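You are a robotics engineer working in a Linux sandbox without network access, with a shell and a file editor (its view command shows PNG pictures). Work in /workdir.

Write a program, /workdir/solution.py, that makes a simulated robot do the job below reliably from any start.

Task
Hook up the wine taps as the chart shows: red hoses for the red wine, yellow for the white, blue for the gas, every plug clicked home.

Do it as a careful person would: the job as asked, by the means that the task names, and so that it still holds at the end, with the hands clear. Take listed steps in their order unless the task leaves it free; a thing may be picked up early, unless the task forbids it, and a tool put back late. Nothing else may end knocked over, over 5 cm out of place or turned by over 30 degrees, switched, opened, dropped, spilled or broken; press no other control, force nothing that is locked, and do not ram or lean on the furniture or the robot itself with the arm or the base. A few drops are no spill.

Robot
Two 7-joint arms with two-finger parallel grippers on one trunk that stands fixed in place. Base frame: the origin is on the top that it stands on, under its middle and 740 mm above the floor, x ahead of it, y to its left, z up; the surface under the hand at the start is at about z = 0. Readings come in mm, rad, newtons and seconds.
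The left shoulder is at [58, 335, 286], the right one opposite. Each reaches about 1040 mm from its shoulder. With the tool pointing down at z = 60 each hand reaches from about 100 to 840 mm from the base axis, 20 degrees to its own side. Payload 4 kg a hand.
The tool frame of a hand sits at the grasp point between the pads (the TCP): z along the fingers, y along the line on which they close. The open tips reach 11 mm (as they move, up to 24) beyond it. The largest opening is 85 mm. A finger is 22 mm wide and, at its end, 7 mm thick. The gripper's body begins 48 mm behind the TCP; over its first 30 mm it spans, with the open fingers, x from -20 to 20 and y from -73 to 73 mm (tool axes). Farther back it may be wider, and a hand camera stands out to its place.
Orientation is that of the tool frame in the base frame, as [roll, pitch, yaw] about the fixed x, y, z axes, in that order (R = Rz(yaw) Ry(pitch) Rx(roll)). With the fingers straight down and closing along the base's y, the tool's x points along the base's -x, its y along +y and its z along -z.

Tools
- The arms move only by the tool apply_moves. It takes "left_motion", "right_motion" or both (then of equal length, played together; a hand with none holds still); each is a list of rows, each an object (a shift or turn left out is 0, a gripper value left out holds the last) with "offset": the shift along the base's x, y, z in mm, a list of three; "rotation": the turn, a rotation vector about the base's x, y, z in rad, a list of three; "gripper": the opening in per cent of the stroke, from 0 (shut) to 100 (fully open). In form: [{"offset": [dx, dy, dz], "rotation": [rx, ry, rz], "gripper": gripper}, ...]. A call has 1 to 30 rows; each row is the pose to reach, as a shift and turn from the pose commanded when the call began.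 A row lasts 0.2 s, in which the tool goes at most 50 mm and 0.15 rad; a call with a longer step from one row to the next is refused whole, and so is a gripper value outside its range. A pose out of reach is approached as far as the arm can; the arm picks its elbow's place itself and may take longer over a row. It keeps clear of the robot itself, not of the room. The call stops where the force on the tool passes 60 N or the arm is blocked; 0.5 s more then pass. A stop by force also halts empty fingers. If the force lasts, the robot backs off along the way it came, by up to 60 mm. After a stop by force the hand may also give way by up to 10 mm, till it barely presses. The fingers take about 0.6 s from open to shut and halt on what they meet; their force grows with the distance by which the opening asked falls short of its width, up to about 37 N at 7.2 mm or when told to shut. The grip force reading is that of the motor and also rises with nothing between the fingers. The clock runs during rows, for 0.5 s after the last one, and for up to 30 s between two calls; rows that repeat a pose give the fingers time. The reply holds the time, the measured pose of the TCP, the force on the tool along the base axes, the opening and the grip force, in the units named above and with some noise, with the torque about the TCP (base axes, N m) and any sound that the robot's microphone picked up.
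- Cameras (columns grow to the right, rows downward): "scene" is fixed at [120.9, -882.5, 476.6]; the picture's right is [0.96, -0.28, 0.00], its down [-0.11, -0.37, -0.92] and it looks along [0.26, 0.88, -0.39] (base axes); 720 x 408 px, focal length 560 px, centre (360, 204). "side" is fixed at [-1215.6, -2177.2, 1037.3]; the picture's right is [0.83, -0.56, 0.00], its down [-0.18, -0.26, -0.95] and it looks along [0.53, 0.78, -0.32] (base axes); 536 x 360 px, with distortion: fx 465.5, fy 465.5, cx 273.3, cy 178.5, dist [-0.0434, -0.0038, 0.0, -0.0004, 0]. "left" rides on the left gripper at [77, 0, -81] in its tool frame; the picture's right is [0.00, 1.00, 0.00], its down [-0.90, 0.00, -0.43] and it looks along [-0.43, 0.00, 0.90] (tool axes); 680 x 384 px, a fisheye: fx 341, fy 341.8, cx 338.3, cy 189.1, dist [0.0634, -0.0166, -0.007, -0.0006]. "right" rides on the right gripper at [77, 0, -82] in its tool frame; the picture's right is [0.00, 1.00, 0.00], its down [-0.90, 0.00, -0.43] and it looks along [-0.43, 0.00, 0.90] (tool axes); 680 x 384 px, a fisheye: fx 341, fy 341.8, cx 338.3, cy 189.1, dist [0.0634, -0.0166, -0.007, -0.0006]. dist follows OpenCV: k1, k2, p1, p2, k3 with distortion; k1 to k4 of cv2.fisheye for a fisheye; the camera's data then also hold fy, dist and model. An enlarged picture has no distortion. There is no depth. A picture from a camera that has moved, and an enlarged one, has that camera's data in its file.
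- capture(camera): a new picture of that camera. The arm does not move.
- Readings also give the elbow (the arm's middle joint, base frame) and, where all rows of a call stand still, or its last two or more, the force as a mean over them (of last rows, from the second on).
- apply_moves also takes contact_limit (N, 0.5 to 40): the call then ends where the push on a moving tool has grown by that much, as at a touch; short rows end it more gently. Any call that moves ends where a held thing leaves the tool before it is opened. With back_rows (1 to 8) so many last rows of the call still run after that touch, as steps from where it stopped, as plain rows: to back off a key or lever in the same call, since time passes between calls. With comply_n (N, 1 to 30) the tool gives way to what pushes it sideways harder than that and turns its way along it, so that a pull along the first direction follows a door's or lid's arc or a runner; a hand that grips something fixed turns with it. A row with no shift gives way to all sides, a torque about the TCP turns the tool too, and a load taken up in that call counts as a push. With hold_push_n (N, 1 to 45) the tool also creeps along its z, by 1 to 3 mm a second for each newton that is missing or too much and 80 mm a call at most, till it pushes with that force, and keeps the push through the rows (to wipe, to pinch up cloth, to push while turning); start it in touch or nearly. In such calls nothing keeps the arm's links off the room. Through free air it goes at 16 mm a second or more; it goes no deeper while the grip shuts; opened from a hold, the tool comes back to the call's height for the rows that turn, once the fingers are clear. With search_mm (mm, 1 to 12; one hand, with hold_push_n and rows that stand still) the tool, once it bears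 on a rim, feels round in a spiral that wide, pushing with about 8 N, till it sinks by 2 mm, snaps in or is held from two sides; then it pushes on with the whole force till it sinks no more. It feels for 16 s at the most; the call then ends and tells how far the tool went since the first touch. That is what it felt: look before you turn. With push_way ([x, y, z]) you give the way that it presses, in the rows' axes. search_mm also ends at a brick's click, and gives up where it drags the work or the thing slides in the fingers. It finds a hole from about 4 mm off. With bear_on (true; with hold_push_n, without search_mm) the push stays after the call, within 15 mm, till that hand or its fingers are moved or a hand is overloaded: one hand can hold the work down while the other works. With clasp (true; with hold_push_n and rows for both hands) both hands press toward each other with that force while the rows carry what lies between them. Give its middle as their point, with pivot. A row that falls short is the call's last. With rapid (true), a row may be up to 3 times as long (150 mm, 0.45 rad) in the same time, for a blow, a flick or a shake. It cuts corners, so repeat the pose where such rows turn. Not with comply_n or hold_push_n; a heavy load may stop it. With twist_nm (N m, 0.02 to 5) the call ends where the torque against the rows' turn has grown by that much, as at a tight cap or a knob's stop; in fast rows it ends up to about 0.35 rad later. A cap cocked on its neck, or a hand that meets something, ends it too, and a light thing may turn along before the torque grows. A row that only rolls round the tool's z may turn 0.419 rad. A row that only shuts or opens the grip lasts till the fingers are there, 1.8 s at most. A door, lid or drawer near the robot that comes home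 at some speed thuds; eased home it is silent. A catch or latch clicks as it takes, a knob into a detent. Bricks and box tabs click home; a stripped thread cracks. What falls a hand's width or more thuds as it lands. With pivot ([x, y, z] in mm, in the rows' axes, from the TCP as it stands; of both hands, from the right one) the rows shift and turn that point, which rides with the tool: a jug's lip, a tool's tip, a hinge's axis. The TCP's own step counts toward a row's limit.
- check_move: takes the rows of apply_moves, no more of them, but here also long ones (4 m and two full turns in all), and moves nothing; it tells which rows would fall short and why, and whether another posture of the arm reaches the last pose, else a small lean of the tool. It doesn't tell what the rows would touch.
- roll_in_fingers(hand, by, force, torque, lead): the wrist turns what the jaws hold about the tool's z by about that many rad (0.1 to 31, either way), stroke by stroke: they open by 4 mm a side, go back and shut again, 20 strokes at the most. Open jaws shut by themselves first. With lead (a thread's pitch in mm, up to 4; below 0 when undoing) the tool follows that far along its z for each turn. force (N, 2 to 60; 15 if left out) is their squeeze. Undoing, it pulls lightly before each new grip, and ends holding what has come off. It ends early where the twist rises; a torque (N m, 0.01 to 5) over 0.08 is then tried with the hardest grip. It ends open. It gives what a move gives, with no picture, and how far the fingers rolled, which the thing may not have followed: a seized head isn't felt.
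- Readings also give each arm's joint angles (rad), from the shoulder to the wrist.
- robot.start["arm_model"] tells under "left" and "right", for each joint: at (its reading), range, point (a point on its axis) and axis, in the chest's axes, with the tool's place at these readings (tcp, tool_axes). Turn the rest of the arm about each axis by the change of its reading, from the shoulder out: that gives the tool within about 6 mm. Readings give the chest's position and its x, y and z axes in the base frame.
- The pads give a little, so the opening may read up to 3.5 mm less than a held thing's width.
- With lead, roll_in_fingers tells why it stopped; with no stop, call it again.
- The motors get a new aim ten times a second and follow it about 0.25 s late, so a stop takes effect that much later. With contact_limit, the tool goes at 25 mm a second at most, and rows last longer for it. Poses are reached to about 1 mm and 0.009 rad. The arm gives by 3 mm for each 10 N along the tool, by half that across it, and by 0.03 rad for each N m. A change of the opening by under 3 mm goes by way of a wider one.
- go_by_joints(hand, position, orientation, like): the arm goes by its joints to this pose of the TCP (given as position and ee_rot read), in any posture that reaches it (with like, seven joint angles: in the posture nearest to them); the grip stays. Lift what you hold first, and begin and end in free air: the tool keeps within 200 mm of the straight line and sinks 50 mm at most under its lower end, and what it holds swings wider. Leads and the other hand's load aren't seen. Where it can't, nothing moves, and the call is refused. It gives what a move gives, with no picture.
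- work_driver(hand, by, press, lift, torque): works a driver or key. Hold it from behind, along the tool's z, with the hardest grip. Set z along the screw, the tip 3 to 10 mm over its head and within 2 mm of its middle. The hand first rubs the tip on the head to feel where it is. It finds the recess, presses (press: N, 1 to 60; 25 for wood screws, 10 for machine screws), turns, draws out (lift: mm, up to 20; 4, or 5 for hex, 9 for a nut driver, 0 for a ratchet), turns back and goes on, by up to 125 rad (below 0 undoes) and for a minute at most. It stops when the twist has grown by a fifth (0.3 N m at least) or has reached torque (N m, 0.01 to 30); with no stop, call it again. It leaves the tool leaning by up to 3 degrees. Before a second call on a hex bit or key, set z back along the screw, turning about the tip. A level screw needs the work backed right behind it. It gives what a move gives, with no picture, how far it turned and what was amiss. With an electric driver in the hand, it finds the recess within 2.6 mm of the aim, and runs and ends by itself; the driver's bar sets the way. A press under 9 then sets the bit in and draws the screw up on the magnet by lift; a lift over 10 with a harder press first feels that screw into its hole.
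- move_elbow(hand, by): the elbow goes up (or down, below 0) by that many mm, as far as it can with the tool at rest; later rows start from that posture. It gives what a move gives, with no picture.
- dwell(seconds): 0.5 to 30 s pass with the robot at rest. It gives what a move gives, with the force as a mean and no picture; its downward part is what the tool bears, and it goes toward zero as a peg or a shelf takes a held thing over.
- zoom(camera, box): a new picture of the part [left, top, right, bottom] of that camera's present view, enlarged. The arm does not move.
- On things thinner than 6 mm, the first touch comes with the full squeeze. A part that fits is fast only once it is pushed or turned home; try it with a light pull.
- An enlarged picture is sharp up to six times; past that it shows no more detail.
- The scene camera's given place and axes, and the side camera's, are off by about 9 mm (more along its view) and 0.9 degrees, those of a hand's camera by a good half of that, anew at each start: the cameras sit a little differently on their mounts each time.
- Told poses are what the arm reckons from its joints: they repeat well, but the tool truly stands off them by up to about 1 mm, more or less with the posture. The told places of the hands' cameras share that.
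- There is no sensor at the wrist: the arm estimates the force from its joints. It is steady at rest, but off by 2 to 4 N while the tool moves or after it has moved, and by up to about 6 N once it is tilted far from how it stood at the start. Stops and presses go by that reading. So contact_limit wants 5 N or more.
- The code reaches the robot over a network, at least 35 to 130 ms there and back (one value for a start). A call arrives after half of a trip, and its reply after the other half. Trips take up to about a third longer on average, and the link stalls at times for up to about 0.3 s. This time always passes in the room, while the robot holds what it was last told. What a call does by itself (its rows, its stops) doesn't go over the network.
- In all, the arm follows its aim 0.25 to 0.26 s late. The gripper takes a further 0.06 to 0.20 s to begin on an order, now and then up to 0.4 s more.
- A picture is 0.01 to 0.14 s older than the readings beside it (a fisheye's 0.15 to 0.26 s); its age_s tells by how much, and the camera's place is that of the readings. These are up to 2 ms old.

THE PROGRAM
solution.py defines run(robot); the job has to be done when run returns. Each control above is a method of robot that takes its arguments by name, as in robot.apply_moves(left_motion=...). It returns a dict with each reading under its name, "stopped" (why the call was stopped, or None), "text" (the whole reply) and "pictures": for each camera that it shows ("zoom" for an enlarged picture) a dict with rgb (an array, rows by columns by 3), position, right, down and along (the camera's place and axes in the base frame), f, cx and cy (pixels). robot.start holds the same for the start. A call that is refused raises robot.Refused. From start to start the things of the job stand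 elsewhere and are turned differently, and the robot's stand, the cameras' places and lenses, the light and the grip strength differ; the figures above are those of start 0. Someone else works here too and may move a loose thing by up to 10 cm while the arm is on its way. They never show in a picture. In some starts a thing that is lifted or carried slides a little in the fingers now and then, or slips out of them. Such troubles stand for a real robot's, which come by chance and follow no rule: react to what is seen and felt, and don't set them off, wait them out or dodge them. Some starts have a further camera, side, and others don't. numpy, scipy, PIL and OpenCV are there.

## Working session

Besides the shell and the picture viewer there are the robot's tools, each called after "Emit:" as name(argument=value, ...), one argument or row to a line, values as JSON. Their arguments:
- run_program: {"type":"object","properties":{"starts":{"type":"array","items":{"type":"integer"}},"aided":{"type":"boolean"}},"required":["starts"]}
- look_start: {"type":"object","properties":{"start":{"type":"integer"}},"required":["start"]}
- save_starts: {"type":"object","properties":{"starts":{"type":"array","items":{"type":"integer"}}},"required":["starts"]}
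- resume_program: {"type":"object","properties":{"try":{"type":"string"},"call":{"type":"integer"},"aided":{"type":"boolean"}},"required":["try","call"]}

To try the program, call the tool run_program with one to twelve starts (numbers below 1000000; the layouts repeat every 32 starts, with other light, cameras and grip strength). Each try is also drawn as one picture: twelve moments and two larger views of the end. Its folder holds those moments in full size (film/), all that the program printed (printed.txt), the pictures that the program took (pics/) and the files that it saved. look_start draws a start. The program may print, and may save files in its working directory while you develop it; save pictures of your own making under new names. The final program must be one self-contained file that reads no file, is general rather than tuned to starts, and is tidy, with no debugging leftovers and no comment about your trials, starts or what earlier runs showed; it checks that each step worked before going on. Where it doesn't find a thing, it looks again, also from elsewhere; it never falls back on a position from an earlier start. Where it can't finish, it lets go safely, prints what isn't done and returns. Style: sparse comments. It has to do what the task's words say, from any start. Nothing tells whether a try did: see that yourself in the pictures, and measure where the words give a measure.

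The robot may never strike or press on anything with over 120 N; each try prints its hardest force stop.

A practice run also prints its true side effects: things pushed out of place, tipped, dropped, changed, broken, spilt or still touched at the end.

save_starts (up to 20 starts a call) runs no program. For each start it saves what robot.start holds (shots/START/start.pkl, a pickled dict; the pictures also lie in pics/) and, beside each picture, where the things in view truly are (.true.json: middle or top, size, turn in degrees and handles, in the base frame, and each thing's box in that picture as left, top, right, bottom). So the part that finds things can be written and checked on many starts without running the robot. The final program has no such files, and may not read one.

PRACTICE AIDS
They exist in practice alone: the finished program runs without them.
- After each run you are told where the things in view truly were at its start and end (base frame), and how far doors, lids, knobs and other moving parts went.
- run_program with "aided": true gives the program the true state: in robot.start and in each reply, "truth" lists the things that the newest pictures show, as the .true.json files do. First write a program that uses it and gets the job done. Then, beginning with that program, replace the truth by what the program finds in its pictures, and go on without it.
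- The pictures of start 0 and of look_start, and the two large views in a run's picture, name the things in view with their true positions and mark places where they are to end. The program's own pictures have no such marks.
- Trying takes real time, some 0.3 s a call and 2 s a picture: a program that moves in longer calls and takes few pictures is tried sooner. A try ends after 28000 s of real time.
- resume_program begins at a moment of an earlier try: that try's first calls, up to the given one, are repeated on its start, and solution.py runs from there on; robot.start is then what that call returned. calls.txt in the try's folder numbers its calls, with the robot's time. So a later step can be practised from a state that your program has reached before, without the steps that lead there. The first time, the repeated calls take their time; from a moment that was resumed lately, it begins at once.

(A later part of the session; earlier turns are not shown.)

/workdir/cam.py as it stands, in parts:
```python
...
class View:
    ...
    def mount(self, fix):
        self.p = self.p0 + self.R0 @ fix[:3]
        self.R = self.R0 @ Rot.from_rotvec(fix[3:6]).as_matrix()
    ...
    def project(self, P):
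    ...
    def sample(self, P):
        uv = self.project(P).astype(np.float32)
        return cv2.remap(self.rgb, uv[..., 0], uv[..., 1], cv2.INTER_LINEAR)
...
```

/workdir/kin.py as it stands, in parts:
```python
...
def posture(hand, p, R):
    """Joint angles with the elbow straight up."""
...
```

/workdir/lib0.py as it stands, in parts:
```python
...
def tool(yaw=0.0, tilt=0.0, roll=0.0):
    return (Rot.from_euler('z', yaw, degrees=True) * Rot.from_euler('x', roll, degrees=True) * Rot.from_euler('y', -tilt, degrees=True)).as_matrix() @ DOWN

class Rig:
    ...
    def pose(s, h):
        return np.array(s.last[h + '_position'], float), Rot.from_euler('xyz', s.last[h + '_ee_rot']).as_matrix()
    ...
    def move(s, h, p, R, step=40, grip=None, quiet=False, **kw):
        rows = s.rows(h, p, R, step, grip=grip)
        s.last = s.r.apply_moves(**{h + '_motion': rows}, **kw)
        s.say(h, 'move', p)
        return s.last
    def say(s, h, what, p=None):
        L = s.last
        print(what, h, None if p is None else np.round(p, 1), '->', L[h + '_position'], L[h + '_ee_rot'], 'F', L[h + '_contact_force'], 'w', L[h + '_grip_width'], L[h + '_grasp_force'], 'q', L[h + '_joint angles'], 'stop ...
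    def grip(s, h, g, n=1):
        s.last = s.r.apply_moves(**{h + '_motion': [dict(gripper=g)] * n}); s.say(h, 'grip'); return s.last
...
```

Emit:
run_program(
  starts=[0,1],
)

```text
start 0: the program ran to its end; ended at 87 s after 64 calls; force stops 0; side effects: none; picture: runs/005_start0/film.png
truly, at the start (base frame, mm): red hose middle [240.0, 197.0, 4.0]; red plug middle [348.0, 256.0, 9.0], turned -85.0 degrees; red plug middle [355.0, 156.0, 9.0], turned -85.0 degrees; yellow hose middle [168.0, 84.0, 6.0]; yellow plug middle [277.0, 135.0, 9.0], turned -89.0 degrees; yellow plug middle [283.0, 48.0, 9.0], turned -85.0 degrees; red hose middle [249.0, 31.0, 4.0]; red plug middle [356.0, 92.0, 9.0], turned -84.0 degrees; red plug middle [365.0, -7.0, 9.0], turned -85.0 degrees; yellow hose middle [202.0, -95.0, 6.0]; yellow plug middle [321.0, -67.0, 9.0], turned -102.0 degrees; yellow plug middle [300.0, -175.0, 9.0], turned -106.0 degrees; blue hose middle [230.0, -211.0, 4.0]; blue plug middle [345.0, -123.0, 9.0], turned -90.0 degrees; blue plug middle [348.0, -296.0, 9.0], turned -89.0 degrees; white wine box middle [483.0, 211.0, 110.0], turned -89.0 degrees
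truly, at the end (base frame, mm): red hose middle [240.0, 197.0, 4.0]; red plug middle [348.0, 256.0, 9.0], turned -85.0 degrees; red plug middle [355.0, 156.0, 9.0], turned -85.0 degrees; yellow hose middle [168.0, 84.0, 6.0]; yellow plug middle [277.0, 135.0, 9.0], turned -89.0 degrees; yellow plug middle [283.0, 48.0, 9.0], turned -85.0 degrees; red hose middle [249.0, 31.0, 4.0]; red plug middle [356.0, 92.0, 9.0], turned -84.0 degrees; red plug middle [365.0, -7.0, 9.0], turned -85.0 degrees; yellow hose middle [202.0, -95.0, 6.0]; yellow plug middle [321.0, -67.0, 9.0], turned -102.0 degrees; yellow plug middle [300.0, -175.0, 9.0], turned -106.0 degrees; blue hose middle [230.0, -211.0, 4.0]; blue plug middle [345.0, -123.0, 9.0], turned -90.0 degrees; blue plug middle [348.0, -296.0, 9.0], turned -89.0 degrees; red wine box middle [497.0, 335.0, 110.0], turned -90.0 degrees
e left [300   0 110] -> [299.9, 0.0, 109.5] [3.142, 0.7, 3.14] F [0.8, -0.5, -1.1] w 85.3 0.0 q [1.504, 0.56, 0.08, 2.231, 1.265, 0.686, 0.559] stop None t 43.8 {}
move left [300 100 300] -> [299.9, 100.0, 300.3] [-3.14, 0.003, 3.14] F [-1.6, -0.3, -0.3] w 85.3 0.1 q [0.171, 0.113, -0.653, 1.787, 0.073, 1.26, 2.3] stop None t 47.5 {}
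move left [260 400 450] -> [259.8, 400.1, 449.9] [3.138, -0.002, -2.089] F [-0.8, -0.1, 0.0] w 85.3 0.0 q [-0.339, -0.229, 0.002, 1.595, 0.003, 1.778, 2.429] stop None t 50.1 {}
joints [ 0.33  0.28  0.    1.75 -0.11  1.44  2.84] right [ 330 -200  260] -> [329.9, -200.2, 260.1] [-3.14, -0.347, -3.138] F [1.5, 0.0, 0.7] w 85.3 0.1 q [0.3, 0.279, -0.04, 1.751, -0.101, 1.442, 2.834] stop None t 52.5 {}
move right [ 320 -200  200] -> [319.8, -199.9, 199.9] [-3.14, 0.346, -3.138] F [1.2, -1.9, 1.3] w 85.3 0.0 q [0.464, -0.061, -0.215, 2.381, 0.377, 0.581, 2.171] stop None t 55.6 {}
move right [310 -20 160] -> [311.1, -20.6, 160.0] [3.138, 0.438, 3.133] F [1.4, 1.1, -0.6] w 85.3 0.0 q [0.939, 0.347, -0.326, 2.128, 0.853, 0.724, 1.229] stop None t 59.4 {}
move right [320 -30 130] -> [319.5, -29.0, 130.6] [-3.14, 0.346, -2.61] F [0.6, -1.3, -0.3] w 85.3 0.0 q [0.606, 0.356, -0.457, 2.243, 0.899, 0.407, 1.852] stop None t 63.0 {}
move right [320  60 130] -> [318.9, 60.2, 129.2] [-3.137, 0.351, 2.616] F [-0.9, -1.6, 0.8] w 85.3 0.0 q [1.052, 0.63, -0.239, 1.686, 0.579, 1.007, 1.007] stop None t 66.8 {}
move right [370   0 130] -> [370.0, 0.2, 130.2] [3.133, 0.003, -3.14] F [0.5, -0.7, 0.1] w 85.3 0.0 q [0.384, 0.637, -0.656, 1.742, 0.471, 0.916, 1.906] stop None t 69.8 {}
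move right [310   0 140] -> [310.4, -1.3, 140.0] [2.683, 0.311, 2.99] F [0.4, -0.2, 0.7] w 85.3 0.0 q [1.403, 0.311, 0.559, 2.431, 0.908, -0.175, 1.213] stop None t 73.4 {}
move right [310   0 140] -> [309.6, 0.9, 140.2] [-2.681, 0.314, -2.995] F [-0.1, -1.2, 2.8] w 85.3 0.0 q [1.145, 0.653, -0.176, 1.695, 0.597, 1.213, 1.578] stop None t 77.1 {}
move right [300   0 110] -> [299.7, -0.4, 109.9] [-3.14, 0.696, -3.138] F [-0.3, -0.7, 0.6] w 85.3 0.0 q [1.669, 0.569, 0.304, 2.236, 1.183, 0.572, 0.637] stop None t 80.1 {}
move right [ 300 -100  300] -> [299.7, -99.6, 300.2] [3.142, 0.003, 3.141] F [-1.2, -2.0, 1.9] w 85.3 0.1 q [0.384, 0.096, -0.417, 1.792, 0.042, 1.26, 2.332] stop None t 83.8 {}
move right [ 260 -400  450] -> [261.3, -399.1, 450.1] [3.14, -0.002, 2.091] F [2.0, -1.5, 0.8] w 85.3 0.0 q [-0.063, -0.239, 0.187, 1.599, 0.044, 1.777, 2.342] stop None t 87.0 {}

start 1: the program ran to its end; ended at 95 s after 64 calls; force stops 0; side effects: none; picture: runs/005_start1/film.png
truly, at the start (base frame, mm): red hose middle [246.0, 251.0, 4.0]; red plug middle [342.0, 327.0, 9.0], turned -76.0 degrees; red plug middle [366.0, 230.0, 9.0], turned -76.0 degrees; yellow hose middle [179.0, 109.0, 6.0]; yellow plug middle [284.0, 172.0, 9.0], turned -83.0 degrees; yellow plug middle [296.0, 72.0, 9.0], turned -84.0 degrees; red hose middle [241.0, 66.0, 4.0]; red plug middle [349.0, 123.0, 9.0], turned -86.0 degrees; red plug middle [355.0, 24.0, 9.0], turned -86.0 degrees; yellow hose middle [261.0, -76.0, 4.0]; yellow plug middle [371.0, -23.0, 9.0], turned -88.0 degrees; yellow plug middle [374.0, -123.0, 9.0], turned -88.0 degrees; blue hose middle [155.0, -202.0, 4.0]; blue plug middle [297.0, -177.0, 9.0], turned -116.0 degrees; blue plug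 middle [222.0, -330.0, 9.0], turned -116.0 degrees; red wine box middle [498.0, 385.0, 110.0], turned -90.0 degrees
truly, at the end (base frame, mm): red hose middle [246.0, 251.0, 4.0]; red plug middle [342.0, 327.0, 9.0], turned -76.0 degrees; red plug middle [366.0, 230.0, 9.0], turned -76.0 degrees; yellow hose middle [179.0, 109.0, 6.0]; yellow plug middle [284.0, 172.0, 9.0], turned -83.0 degrees; yellow plug middle [296.0, 72.0, 9.0], turned -84.0 degrees; red hose middle [241.0, 66.0, 4.0]; red plug middle [349.0, 123.0, 9.0], turned -86.0 degrees; red plug middle [355.0, 24.0, 9.0], turned -86.0 degrees; yellow hose middle [261.0, -76.0, 4.0]; yellow plug middle [371.0, -23.0, 9.0], turned -88.0 degrees; yellow plug middle [374.0, -123.0, 9.0], turned -88.0 degrees; blue hose middle [155.0, -202.0, 4.0]; blue plug middle [297.0, -177.0, 9.0], turned -116.0 degrees; blue plug middle [222.0, -330.0, 9.0], turned -116.0 degrees; red wine box middle [498.0, 385.0, 110.0], turned -90.0 degrees
ove left [300   0 110] -> [299.7, -0.6, 110.5] [-3.14, 0.702, -3.138] F [-0.9, 1.2, -0.4] w 85.1 0.0 q [2.059, 0.707, 0.871, 2.246, 0.621, 0.284, 1.18] stop None t 55.3 {}
move left [300 100 300] -> [300.1, 99.9, 299.9] [-3.14, -0.002, 3.131] F [1.0, 0.5, -0.6] w 85.1 0.1 q [1.025, 0.073, 0.29, 1.81, -0.024, 1.262, 2.423] stop None t 58.7 {}
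move left [260 400 450] -> [259.2, 400.0, 450.1] [-3.138, 0.0, -2.089] F [-0.6, 0.1, -0.6] w 85.1 0.1 q [0.639, -0.34, 0.588, 1.613, 0.19, 1.808, 2.058] stop None t 61.2 {}
joints [ 0.33  0.28  0.    1.75 -0.11  1.44  2.84] right [ 330 -200  260] -> [330.1, -199.4, 260.2] [-3.138, -0.351, 3.14] F [-0.1, -0.4, 1.1] w 85.1 0.1 q [0.304, 0.283, -0.038, 1.747, -0.103, 1.445, 2.829] stop None t 63.6 {}
move right [ 320 -200  200] -> [319.3, -200.0, 199.5] [-3.138, 0.347, -3.133] F [0.9, -1.1, 2.3] w 85.1 0.1 q [0.468, -0.061, -0.211, 2.382, 0.377, 0.578, 2.176] stop None t 66.7 {}
move right [310 -20 160] -> [309.8, -19.1, 159.7] [3.138, 0.44, 3.134] F [0.0, -1.6, 0.7] w 85.1 0.0 q [0.942, 0.351, -0.33, 2.126, 0.857, 0.728, 1.22] stop None t 69.8 {}
move right [320 -30 130] -> [320.0, -30.4, 130.9] [3.141, 0.352, -2.618] F [-0.5, -1.8, 2.2] w 85.1 0.0 q [0.613, 0.351, -0.445, 2.25, 0.916, 0.396, 1.827] stop None t 72.6 {}
move right [320  60 130] -> [319.9, 60.2, 128.8] [-3.136, 0.34, 2.621] F [1.3, -0.8, 0.6] w 85.1 0.0 q [1.025, 0.632, -0.269, 1.684, 0.588, 1.007, 1.009] stop None t 76.2 {}
move right [370   0 130] -> [370.6, -0.1, 130.6] [3.136, 0.005, -3.138] F [0.9, -0.5, 1.5] w 85.1 0.0 q [0.424, 0.62, -0.593, 1.738, 0.426, 0.908, 1.95] stop None t 79.1 {}
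move right [310   0 140] -> [309.1, -0.7, 140.4] [2.681, 0.316, 2.99] F [0.2, -1.0, 2.0] w 85.1 0.0 q [1.36, 0.302, 0.492, 2.435, 0.742, -0.159, 1.372] stop None t 82.5 {}
move right [310   0 140] -> [310.4, 0.7, 139.7] [-2.684, 0.316, -2.992] F [1.7, -1.3, -1.3] w 85.1 0.1 q [1.203, 0.642, -0.086, 1.703, 0.553, 1.178, 1.623] stop None t 85.9 {}
move right [300   0 110] -> [299.3, 0.5, 110.0] [-3.135, 0.693, -3.138] F [0.9, -2.6, 0.0] w 85.1 0.1 q [1.772, 0.588, 0.445, 2.232, 1.093, 0.503, 0.724] stop None t 88.8 {}
move right [ 300 -100  300] -> [300.3, -100.1, 300.0] [3.135, 0.005, 3.14] F [1.1, 0.0, 0.5] w 85.1 0.0 q [0.504, 0.084, -0.276, 1.801, 0.023, 1.251, 2.353] stop None t 92.5 {}
move right [ 260 -400  450] -> [259.1, -400.8, 449.4] [-3.138, -0.011, 2.089] F [-0.1, 0.4, 0.7] w 85.1 0.2 q [0.066, -0.244, 0.281, 1.6, 0.063, 1.787, 2.309] stop None t 95.0 {}
```

```bash
cd /workdir; head -12 runs/005_start1/printed.txt | cut -c1-260; grep -c REFUSED runs/005_start*/printed.txt
```

```text
move left [320.  355.1 340. ] -> [319.6, 355.1, 339.6] [-3.141, 0.007, 3.14] F [-0.3, 0.1, -0.6] w 85.1 0.0 q [-2.032, -0.707, -0.949, 1.843, -0.571, 1.728, -2.025] stop None t 1.2 {}
move right [ 320.  -110.6  340. ] -> [319.5, -109.9, 339.9] [-3.142, 0.003, -3.14] F [0.2, 0.0, 1.3] w 85.1 0.0 q [0.122, 0.11, -0.644, 1.662, 0.068, 1.391, 2.367] stop None t 2.8 {}
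joints [ 0.46 -0.22  0.    1.81  0.    1.55  2.68] left [260 230 380] -> [260.2, 229.9, 380.2] [3.138, -0.002, -3.138] F [0.3, 0.2, -1.3] w 85.1 0.0 q [0.45, -0.215, -0.009, 1.808, 0.0, 1.55, 2.681] stop None t 17.0 {}
joints [ 0.46 -0.22  0.    1.81 -0.    1.55  2.68] right [ 260 -230  380] -> [259.9, -230.2, 380.3] [3.138, 0.002, -3.14] F [0.2, 0.1, 0.4] w 85.1 0.0 q [0.459, -0.22, 0.003, 1.812, 0.0, 1.546, 2.686] stop None t 19.5 {}
move left [260 400 450] -> [259.7, 400.4, 450.1] [-3.138, -0.002, -2.093] F [-0.2, 0.2, -1.4] w 85.1 0.1 q [0.117, -0.257, 0.307, 1.604, 0.075, 1.78, 2.29] stop None t 21.9 {}
move right [ 260 -400  450] -> [259.7, -400.8, 449.6] [-3.138, -0.002, 2.091] F [1.4, -0.1, 0.2] w 85.1 0.0 q [0.126, -0.255, 0.311, 1.604, 0.08, 1.784, 2.281] stop None t 24.3 {}
joints [ 0.33  0.28  0.    1.75 -0.11  1.44  2.84] left [330 200 260] -> [330.0, 199.9, 259.6] [3.141, -0.353, 3.142] F [0.9, -0.1, 0.5] w 85.1 0.2 q [0.304, 0.283, -0.033, 1.749, -0.105, 1.445, 2.834] stop None t 26.7 {}
move left [320 200 200] -> [319.8, 200.1, 199.7] [3.136, 0.351, 3.135] F [-1.7, -0.1, -0.8] w 85.1 0.1 q [0.471, -0.061, -0.215, 2.384, 0.389, 0.579, 2.157] stop None t 29.8 {}
move left [310  20 160] -> [310.3, 20.2, 160.7] [-3.135, 0.436, -3.141] F [-0.2, 0.6, -1.2] w 85.1 0.0 q [0.932, 0.344, -0.333, 2.131, 0.855, 0.717, 1.234] stop None t 33.5 {}
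move left [320  30 130] -> [319.8, 29.3, 130.1] [3.14, 0.353, 2.622] F [-0.6, 0.6, -0.9] w 85.1 0.1 q [0.621, 0.354, -0.442, 2.248, 0.923, 0.4, 1.813] stop None t 37.1 {}
move left [320 -60 130] -> [319.4, -59.6, 129.3] [3.138, 0.344, -2.621] F [-1.1, 0.0, -1.2] w 85.1 0.1 q [1.028, 0.628, -0.267, 1.688, 0.593, 1.007, 1.004] stop None t 40.7 {}
move left [370   0 130] -> [370.4, -0.8, 130.2] [-3.133, 0.005, -3.139] F [-0.4, -0.2, -1.2] w 85.1 0.0 q [0.422, 0.621, -0.595, 1.74, 0.426, 0.902, 1.943] stop None t 43.5 {}
runs/005_start0/printed.txt:0
runs/005_start1/printed.txt:0
```

View /workdir/runs/005_start1/film.png

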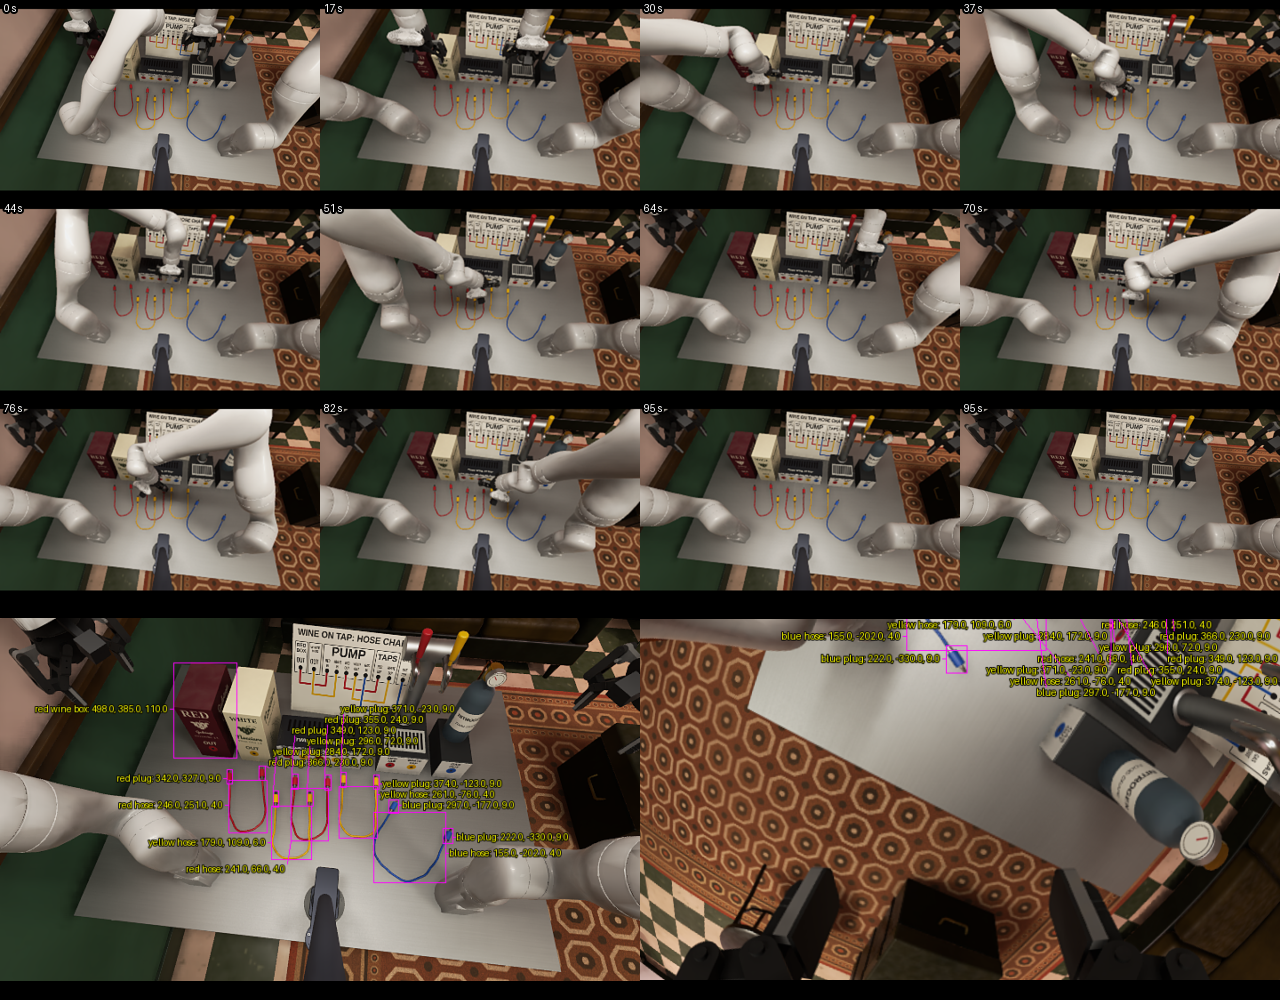

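```bash
cd /workdir; cat > tmp/colors.py <<'E'
import sys; sys.path.insert(0,'.')
from cam import *
import pickle,json
for i in range(32):
    s=pickle.load(open(f'shots/{i}/start.pkl','rb'))
    out=[]
    for h in ('right','left'):
        v=View(s['pictures'][h]); hsv=cv2.cvtColor(v.rgb,cv2.COLOR_RGB2HSV_FULL).astype(int)
        got={}
        for t in json.load(open(f'shots/{i}/pics/000_{h}.true.json'))['things']:
            if 'plug' in t['name']:
                u,w=v.project(np.array(t['centre'])).astype(int)
                if 10<u<670 and 10<w<370:
                    pa=hsv[w-9:w+10,u-9:u+10].reshape(-1,3); rg=v.rgb[w-9:w+10,u-9:u+10].reshape(-1,3).astype(int)
                    k=np.argsort(-(rg.max(1)-rg.min(1)))[:40]
                    got.setdefault(t['name'][0],[]).append(np.median(rg[k],0))
        g=np.median(v.rgb[5:40,300:380].reshape(-1,3),0).astype(int)
        out.append(h[0]+' grey'+str(g)+' '+' '.join(k+str(np.median(x,0).astype(int)) for k,x in sorted(got.items())))
    if i%2==0: print(i,' | '.join(out))
E
python3 tmp/colors.py
```

```text
0 r grey[202 195 188] b[ 44  78 153] r[174  45  49] y[202 156  16] | l grey[230 220 189] 
2 r grey[225 217 207] b[ 54  88 164] r[192  50  52] y[230 183  20] | l grey[209 206 196] y[232 185  33]
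4 r grey[206 204 199] b[ 38  63 125] r[173  41  47] y[211 170  25] | l grey[188 183 180] b[ 70  92 157] r[173  46  51] y[202 161  36]
6 r grey[232 223 214] b[ 53  93 178] r[199  46  49] y[245 194  27] | l grey[212 202 194] b[ 67  96 169] r[172  42  44] y[213 170  38]
8 r grey[212 209 201] b[ 53  86 157] r[199  53  56] y[214 175  23] | l grey[224 218 214] r[208  58  58] y[219 173  30]
10 r grey[227 210 190] b[ 51  79 136] r[192  49  48] y[227 169  21] | l grey[186 184 170] r[182  56  54] y[209 163  34]
12 r grey[194 192 191] r[168  60  64] y[190 151  45] | l grey[189 191 189] b[ 71  94 154] r[159  49  53]
14 r grey[255 255 254] b[ 61 107 194] r[224  54  57] y[251 210  29] | l grey[240 235 217] b[ 62 102 173] r[210  47  46] y[225 177  21]
16 r grey[254 246 230] b[ 56  82 144] r[225  74  70] y[246 194  38] | l grey[241 236 223] r[210  50  51] y[227 173  20]
18 r grey[205 202 191] b[ 63  92 154] r[183  57  56] y[205 169  29] | l grey[208 198 184] b[ 83 104 157] r[187  54  54] y[200 153  24]
20 r grey[253 239 223] b[ 53  85 153] r[200  44  44] y[244 185  24] | l grey[228 224 215] b[ 55  91 162] r[177  38  39] y[219 175  28]
22 r grey[219 216 204] b[ 45  82 158] r[189  47  49] y[219 180  29] | l grey[219 217 207] b[ 61  93 162] r[190  42  44] y[224 179  24]
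24 r grey[222 203 183] b[ 70  96 160] r[189  45  44] y[224 158  26] | l grey[160 162 154] b[ 79 104 161] r[142  37  39] y[187 147  35]
26 r grey[223 219 207] b[ 61  95 169] r[186  56  57] y[231 187  31] | l grey[217 211 204] b[ 70 101 177] r[175  40  44] y[214 168  29]
28 r grey[226 224 214] b[ 43  76 144] r[188  47  49] y[214 172  31] | l grey[204 208 205] b[ 64  94 157] r[164  39  43] y[199 166  27]
30 r grey[213 216 211] b[ 57  99 178] r[188  55  57] y[210 179  30] | l grey[239 216 199] b[ 64  92 151] r[214  46  45] y[234 177  26]
```

```bash
cd /workdir; cat > rings.py <<'E'
from cam import *
from scipy import ndimage
from scipy.optimize import least_squares
COLOURS = ('red', 'yellow', 'blue')
SOCKET_Z, RING_R = 45.0, 14.0
def tint(rgb, colour):
    r, g, b = np.moveaxis(np.asarray(rgb, np.float32), -1, 0)
    if colour == 'red': return r - np.maximum(g, b) - np.abs(g - b)
    if colour == 'yellow': return np.minimum(r, 1.25 * g) - b - 2 * np.maximum(g - r, 0)
    return b - r - np.maximum(g - b, 0)
def painted(rgb, colour):
    top = np.asarray(rgb).max(-1).astype(np.float32)
    return tint(rgb, colour) > {'red': .42, 'yellow': .58, 'blue': .33}[colour] * top + 5
def circle(radius, n, yaw=0.0):
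    a = np.arange(n) * 2 * np.pi / n
    return np.multiply.outer(radius, np.stack([-np.sin(yaw) * np.cos(a), np.cos(yaw) * np.cos(a), np.sin(a)], -1))
def spot_rings(view):
    x, y = np.meshgrid(np.arange(300, 520, 2.0), view.p[1] + np.arange(-300, 300, 1.5), indexing='ij')
    P = np.dstack([x, y, np.full_like(x, SOCKET_Z)])
    mid = view.sample(P)
    inner = np.array([view.sample(P + d) for d in circle(9.5, 10)])
    outer = np.array([view.sample(P + d) for d in circle(18.0, 10)])
    found = []
    for c in COLOURS:
        ring = tint(inner, c); level = ring.mean(0)
        step = np.minimum(np.sort(ring - tint(outer, c), 0)[1], ring.min(0) - tint(mid, c))
        score = step / (np.abs(level) + 15) * painted(inner, c).all(0) * (mid.max(-1) < 0.6 * inner.max(-1).mean(0))
        score = ndimage.gaussian_filter(np.maximum(score, 0), 0.7)
        for i, j in zip(*np.nonzero((score > 0.13) & (score == ndimage.maximum_filter(score, 15)))):
            found.append((c, P[i, j], score[i, j]))
    return found
def fit_ring(view, centre, colour, yaw=0.0):
    """Centre pixel and apparent radius (mm, on the plane through centre) of a socket's ring."""
    rs = np.arange(7.5, 21, 0.1)
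    ways = circle(1.0, 90, yaw)
    centre = np.array(centre, float)
    for _ in range(3):
        t = ndimage.gaussian_filter(tint(view.sample(centre + circle(rs, 90, yaw)), colour), (3, 0.6), mode=('nearest', 'wrap'))
        drop = -np.gradient(t, axis=0)
        k = np.clip(drop.argmax(0), 8, len(rs) - 9)
        win = np.maximum(drop[k + np.arange(-8, 9)[:, None], np.arange(90)], 1e-6) ** 2
        edge = rs[k] + 0.1 * (win * np.arange(-8, 9)[:, None]).sum(0) / win.sum(0)
        pts = edge[:, None] * circle(1.0, 90)[:, 1:]
        fit = least_squares(lambda v: np.hypot(*(pts - v[:2]).T) - v[2], [0, 0, np.median(edge)], loss='cauchy', f_scale=0.25)
        centre = centre + fit.x[0] * ways[0] + [0, 0, fit.x[1]]
    good = np.abs(fit.fun) < 0.5
    return centre, fit.x[2], good.mean(), fit.fun[good].std() if good.any() else 9
E
cat > tmp/ba.py <<'E'
import sys; sys.path.insert(0,'.')
from rings import *
import pickle,glob,time
np.set_printoptions(precision=2,suppress=True,linewidth=200)
for run in sys.argv[1:]:
  for h in ('left','right'):
    views=[];obs=[]
    for f in sorted(glob.glob(f'{run}/{h}_c*.pkl')):
        v=View(pickle.load(open(f,'rb'))['pic']); t=time.time()
        R=spot_rings(v); txt=''
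        for c,P,s in sorted(R,key=lambda r:-r[1][1]):
            C,rad,q,sd=fit_ring(v,P,c)
            txt+=f' {c[0]}{C[1]:.0f}({s:.2f},{q:.2f})'
            if q>.85: obs.append((len(views),c,C,v.project(C),rad/np.linalg.norm(C-v.p)))
        if run==sys.argv[1] and h=='left': print(f[-6:-4],txt,round(time.time()-t,2))
        views.append(v)
    S=[];idx=[]
    for o in obs:
        for k,(c,C) in enumerate(S):
            if c==o[1] and abs(C[1]-o[2][1])<25: idx.append(k); break
        else: S.append((o[1],o[2])); idx.append(len(S)-1)
    idx=np.array(idx)
    def res(x):
        for v in views: v.mount(x[:6]*[1,1,1,.002,.002,.002])
        P=x[6:].reshape(-1,3)
        r=np.array([views[o[0]].project(P[k])-o[3] for o,k in zip(obs,idx)]).ravel()
        return np.r_[r,x[:6]*.03,(P[:,2]-45)*.01]
    f=least_squares(res,np.r_[np.zeros(6),np.array([s[1] for s in S]).ravel()])
    P=f.x[6:].reshape(-1,3); res(f.x)
    cov=np.linalg.inv(f.jac.T@f.jac); rms=f.fun[:2*len(obs)].std()
    print(run,h,'fix',f.x[:3],np.degrees(f.x[3:6]*.002),'sd',np.sqrt(np.diag(cov))[:6]*rms,'rms',rms)
    print('  per view',np.array([f.fun[:2*len(obs)].reshape(-1,2)[[o[0]==i for o in obs]].mean(0) for i in range(len(views))]).ravel())
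    for k in np.argsort(-P[:,1]):
        rad=[o[4]*np.linalg.norm(P[k]-views[o[0]].p) for o,j in zip(obs,idx) if j==k]
        print('   ',S[k][0],P[k],len(rad),round(np.mean(rad),2))
E
python3 tmp/ba.py runs/005_start0 runs/005_start1
```

```text
c0  r349(0.35,0.78) y218(0.45,0.98) r110(0.68,0.91) y57(0.55,1.00) r5(0.49,0.79) y-47(0.43,1.00) b-98(0.23,0.68) 0.19
c1  y228(0.38,1.00) r117(0.75,0.94) y65(0.69,1.00) r12(0.77,0.97) y-40(0.73,1.00) b-94(0.71,1.00) r-212(0.61,0.89) y-278(0.46,1.00) 0.17
c2  r120(0.78,1.00) y66(0.71,1.00) r13(0.61,0.99) y-41(0.66,1.00) b-94(0.68,1.00) 0.15
c3  r121(0.53,0.78) y67(0.54,1.00) r15(0.73,1.00) y-39(0.67,1.00) b-92(0.83,1.00) r-213(0.79,1.00) 0.15
c4  y237(0.17,0.91) r122(0.20,0.81) y67(0.52,1.00) r13(0.59,0.96) y-40(0.56,1.00) b-93(0.33,0.82) r-212(0.44,0.81) 0.16
c5  y234(0.29,1.00) r119(0.69,0.96) y65(0.65,1.00) r10(0.78,1.00) r-219(0.72,1.00) 0.13
c6  r15(0.78,1.00) y-37(0.72,1.00) b-88(0.72,1.00) r-206(0.60,0.87) y-272(0.44,0.94) 0.13
c7  y228(0.43,1.00) r119(0.78,1.00) y66(0.73,1.00) r13(0.83,1.00) y-40(0.74,1.00) b-95(0.86,1.00) r-216(0.75,1.00) y-279(0.59,0.99) 0.16
runs/005_start0 left fix [-4.74 -0.04 13.73] [-0.35 -0.57  0.34] sd [0.28 0.3  0.18 0.5  0.52 0.28] rms 0.26135694580402646
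  per view [-0.2   0.23 -0.06 -0.15 -0.15 -0.04 -0.12 -0.43 -0.39  0.27  0.2  -0.28  0.17  0.24  0.28  0.22]
    yellow [402.26 210.52  45.59] 5 13.98
    red [416.95 105.54  45.37] 5 13.3
    yellow [416.52  55.47  45.52] 7 13.75
    red [416.33   5.24  45.62] 7 13.38
    yellow [416.33 -44.6   45.49] 7 13.64
    blue [416.2  -94.74  45.65] 5 13.28
    red [ 415.92 -207.29   45.86] 5 13.13
    yellow [ 416.61 -272.52   45.15] 3 13.32
runs/005_start0 right fix [-1.64  0.25 11.26] [0.05 0.04 0.27] sd [0.13 0.14 0.1  0.24 0.23 0.14] rms 0.13122033865175492
  per view [ 0.08 -0.03 -0.19  0.14 -0.   -0.11 -0.08 -0.04 -0.02  0.09  0.26 -0.13  0.19  0.02 -0.08 -0.03]
    yellow [402.06 209.02  44.28] 5 14.15
    red [416.41 104.23  44.16] 6 13.57
    yellow [416.41  54.24  44.07] 7 13.96
    red [416.38   4.12  44.07] 7 13.62
    yellow [416.37 -45.81  43.98] 7 13.91
    blue [416.18 -95.85  44.11] 4 13.54
    red [ 416.48 -209.13   43.9 ] 6 13.56
    yellow [ 416.44 -273.19   43.81] 4 13.83
    blue [ 415.15 -390.14   45.  ] 1 13.38
runs/005_start1 left fix [5.56 1.41 3.21] [0.22 0.02 0.44] sd [0.15 0.14 0.09 0.23 0.26 0.13] rms 0.13232955267643143
  per view [-0.06  0.1   0.2  -0.1  -0.14  0.02 -0.12  0.05 -0.01 -0.07 -0.03  0.1  -0.15  0.06  0.12 -0.09]
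    yellow [411.62 255.89  45.16] 4 13.44
    red [415.78 155.05  45.19] 7 13.23
    yellow [415.84 104.96  45.13] 6 13.55
    red [415.83  54.86  45.14] 7 13.29
    yellow [415.83   4.93  45.1 ] 8 13.59
    blue [415.68 -45.21  45.27] 6 13.26
    red [ 415.35 -157.82   45.51] 5 13.18
    yellow [ 415.43 -221.6    45.45] 6 13.27
runs/005_start1 right fix [ 6.45 -5.34 -3.03] [ 0.25 -0.02  0.05] sd [0.21 0.25 0.15 0.38 0.36 0.23] rms 0.20460922934500095
  per view [ 0.01  0.   -0.14 -0.22 -0.14 -0.14  0.27 -0.18 -0.15 -0.23 -0.05  0.19  0.05  0.21  0.17  0.27]
    yellow [412.14 257.32  43.85] 3 13.6
    red [415.18 154.96  44.46] 6 13.45
    yellow [415.28 104.91  44.46] 8 13.72
    red [415.45  54.82  44.41] 6 13.49
    yellow [415.43   4.82  44.41] 8 13.79
    blue [415.35 -45.31  44.52] 5 13.46
    red [ 415.93 -158.29   44.24] 7 13.44
    yellow [ 416.18 -222.5    44.16] 6 13.58
    blue [ 415.69 -339.95   45.  ] 1 13.28
```

```bash
cd /workdir; cat > tmp/geo.py <<'E'
import sys; sys.path.insert(0,'.')
from rings import *
import pickle
d='runs/004_start0/'
fix=np.r_[-1.64,.25,11.26,np.radians([.05,.04,.27])]
v=View(list(pickle.load(open(d+'dz.pkl','rb'))['pictures'].values())[0],fix)
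x,y=np.meshgrid(np.arange(305,385,.05),np.arange(-138,-108,.05))
pl=v.sample(np.dstack([x,y,np.full_like(x,8.5)]))
for k in range(0,1600,20): cv2.line(pl,(k,0),(k,15 if k%100 else 40),(0,255,0),1)
for k in range(0,600,20): cv2.line(pl,(0,k),(15 if k%100 else 40,k),(0,255,0),1)
cv2.imwrite('tmp/v.png',pl[:,:,::-1])
E
python3 tmp/geo.py
cat > exp3.py <<'E'
def joints(g, h, p, R):
    q = posture(h, np.array(p, float), R)
    g.last = g.r.go_by_joints(hand=h, position=list(map(float, p)), orientation=Rot.from_matrix(R).as_euler('xyz').tolist(), like=q.tolist())
def shot(g, h, name, box=None, cam=None):
    g.last = g.r.dwell(seconds=0.5); g.say(h, 'dwell')
    c = g.r.capture(camera=cam or h) if box is None else g.r.zoom(camera=cam or h, box=box)
    pic = list(c['pictures'].values())[0]
    cv2.imwrite(name + '.png', pic['rgb'][:, :, ::-1])
    pickle.dump(dict(pic=pic, pose=g.pose(h), truth=c.get('truth')), open('%s.pkl' % name, 'wb'))
def extra(r):
    print('   ', [l for l in r['text'].split('\n') if not l.startswith(('left', 'right', 'chest', 'clock'))])
def run(robot):
    import sys; sys.stdout = open('log.txt', 'w', buffering=1)
    g = Rig(robot); h = 'right'
    g.move('left', [320, 300, 400], tool()); joints(g, 'left', [260, 400, 450], tool(60))
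    g.move(h, [320, -190, 340], tool()); joints(g, h, [330, -10, 200], tool(5, 20))
    R = tool(5, 20); a = np.array([np.cos(np.radians(5)), np.sin(np.radians(5)), 0])
    body = np.array([365, -7, 0]) - 2 * a
    p = body - 8 * a
    g.move(h, p + [0, 0, 70], R, grip=35)
    shot(g, h, 'hover')
    g.move(h, p + [0, 0, 35], R)
    extra(g.move(h, p + [0, 0, 18], R, step=3, contact_limit=6))
    shot(g, h, 'touch')
    z = g.pose(h)[0][2]
    g.move(h, p + [0, 0, 27], R)
    extra(g.grip(h, 0))
    shot(g, h, 'held0')
    g.move(h, p + [-10, 0, 70], R, step=20)
    R = tool(0, 20)
    S = np.array([416, 4.2, 44.2])
    pre = S + [-15 - 8 - 13 - 14, 0, 18.5]
    g.move(h, pre, R, step=20)
    g.move(h, pre, R)
    shot(g, h, 'pre'); shot(g, h, 'prez', [260, 180, 420, 340])
    shot(g, h, 'sc', [300, 150, 450, 290], 'scene')
    for k in range(16):
        extra(g.move(h, pre + [10 + 1.5 * k, 0, 0], R, step=3))
        if k in (2, 6, 10): shot(g, h, 'in%d' % k, [260, 180, 420, 340])
        if abs(g.last[h + '_contact_force'][0]) > 30: break
    shot(g, h, 'inz', [260, 180, 420, 340])
    shot(g, h, 'sc2', [300, 150, 450, 290], 'scene')
    for k in range(12):
        extra(g.move(h, g.pose(h)[0] + [-1.5, 0, 0], R, step=3))
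    shot(g, h, 'outz', [260, 180, 420, 340])
E
cat lib0.py <(sed '/^if __name__/,$d' kin.py) exp3.py > solution.py
```

```text
(no output)
```

View /workdir/tmp/v.png

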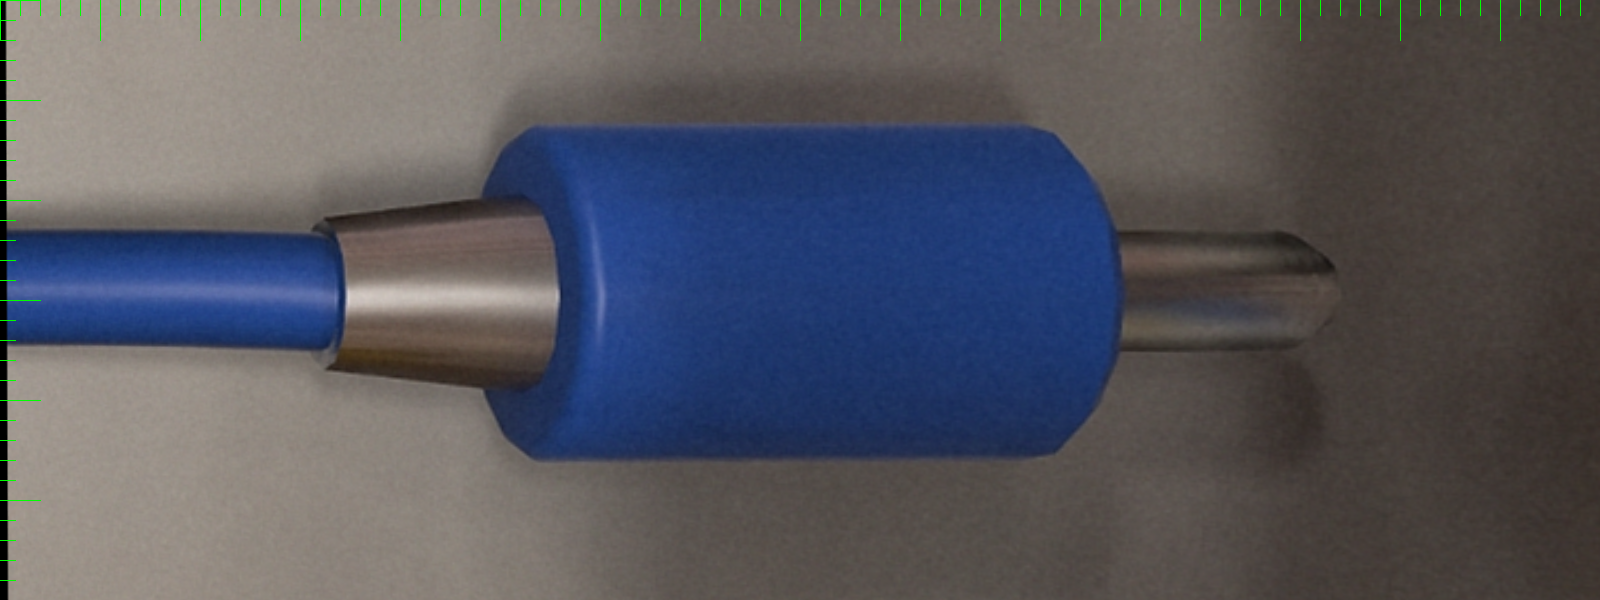

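Emit:
run_program(
  starts=[0],
  aided=true,
)

```text
start 0: the program ran to its end; ended at 61 s after 64 calls; force stops 0; side effects: wt hose red b is still touched; picture: runs/006_start0/film.png
truly, at the start (base frame, mm): red hose middle [240.0, 197.0, 4.0]; red plug middle [348.0, 256.0, 9.0], turned -85.0 degrees; red plug middle [355.0, 156.0, 9.0], turned -85.0 degrees; yellow hose middle [168.0, 84.0, 6.0]; yellow plug middle [277.0, 135.0, 9.0], turned -89.0 degrees; yellow plug middle [283.0, 48.0, 9.0], turned -85.0 degrees; red hose middle [249.0, 31.0, 4.0]; red plug middle [356.0, 92.0, 9.0], turned -84.0 degrees; red plug middle [365.0, -7.0, 9.0], turned -85.0 degrees; yellow hose middle [202.0, -95.0, 6.0]; yellow plug middle [321.0, -67.0, 9.0], turned -102.0 degrees; yellow plug middle [300.0, -175.0, 9.0], turned -106.0 degrees; blue hose middle [230.0, -211.0, 4.0]; blue plug middle [345.0, -123.0, 9.0], turned -90.0 degrees; blue plug middle [348.0, -296.0, 9.0], turned -89.0 degrees; white wine box middle [483.0, 211.0, 110.0], turned -89.0 degrees
truly, at the end (base frame, mm): red hose middle [240.0, 197.0, 4.0]; red plug middle [348.0, 256.0, 9.0], turned -85.0 degrees; red plug middle [355.0, 156.0, 9.0], turned -85.0 degrees; yellow hose middle [174.0, 81.0, 6.0]; yellow plug middle [277.0, 135.0, 9.0], turned -90.0 degrees; yellow plug middle [293.0, 48.0, 9.0], turned -82.0 degrees; red hose middle [275.0, 39.0, 14.0]; red plug middle [363.0, 110.0, 9.0], turned -81.0 degrees; red plug middle [404.0, 5.0, 45.0], turned -90.0 degrees; yellow hose middle [202.0, -95.0, 6.0]; yellow plug middle [321.0, -67.0, 9.0], turned -102.0 degrees; yellow plug middle [300.0, -175.0, 9.0], turned -106.0 degrees; blue hose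 middle [230.0, -211.0, 4.0]; blue plug middle [345.0, -123.0, 9.0], turned -90.0 degrees; blue plug middle [348.0, -296.0, 9.0], turned -89.0 degrees; white wine box middle [483.0, 211.0, 110.0], turned -89.0 degrees
```

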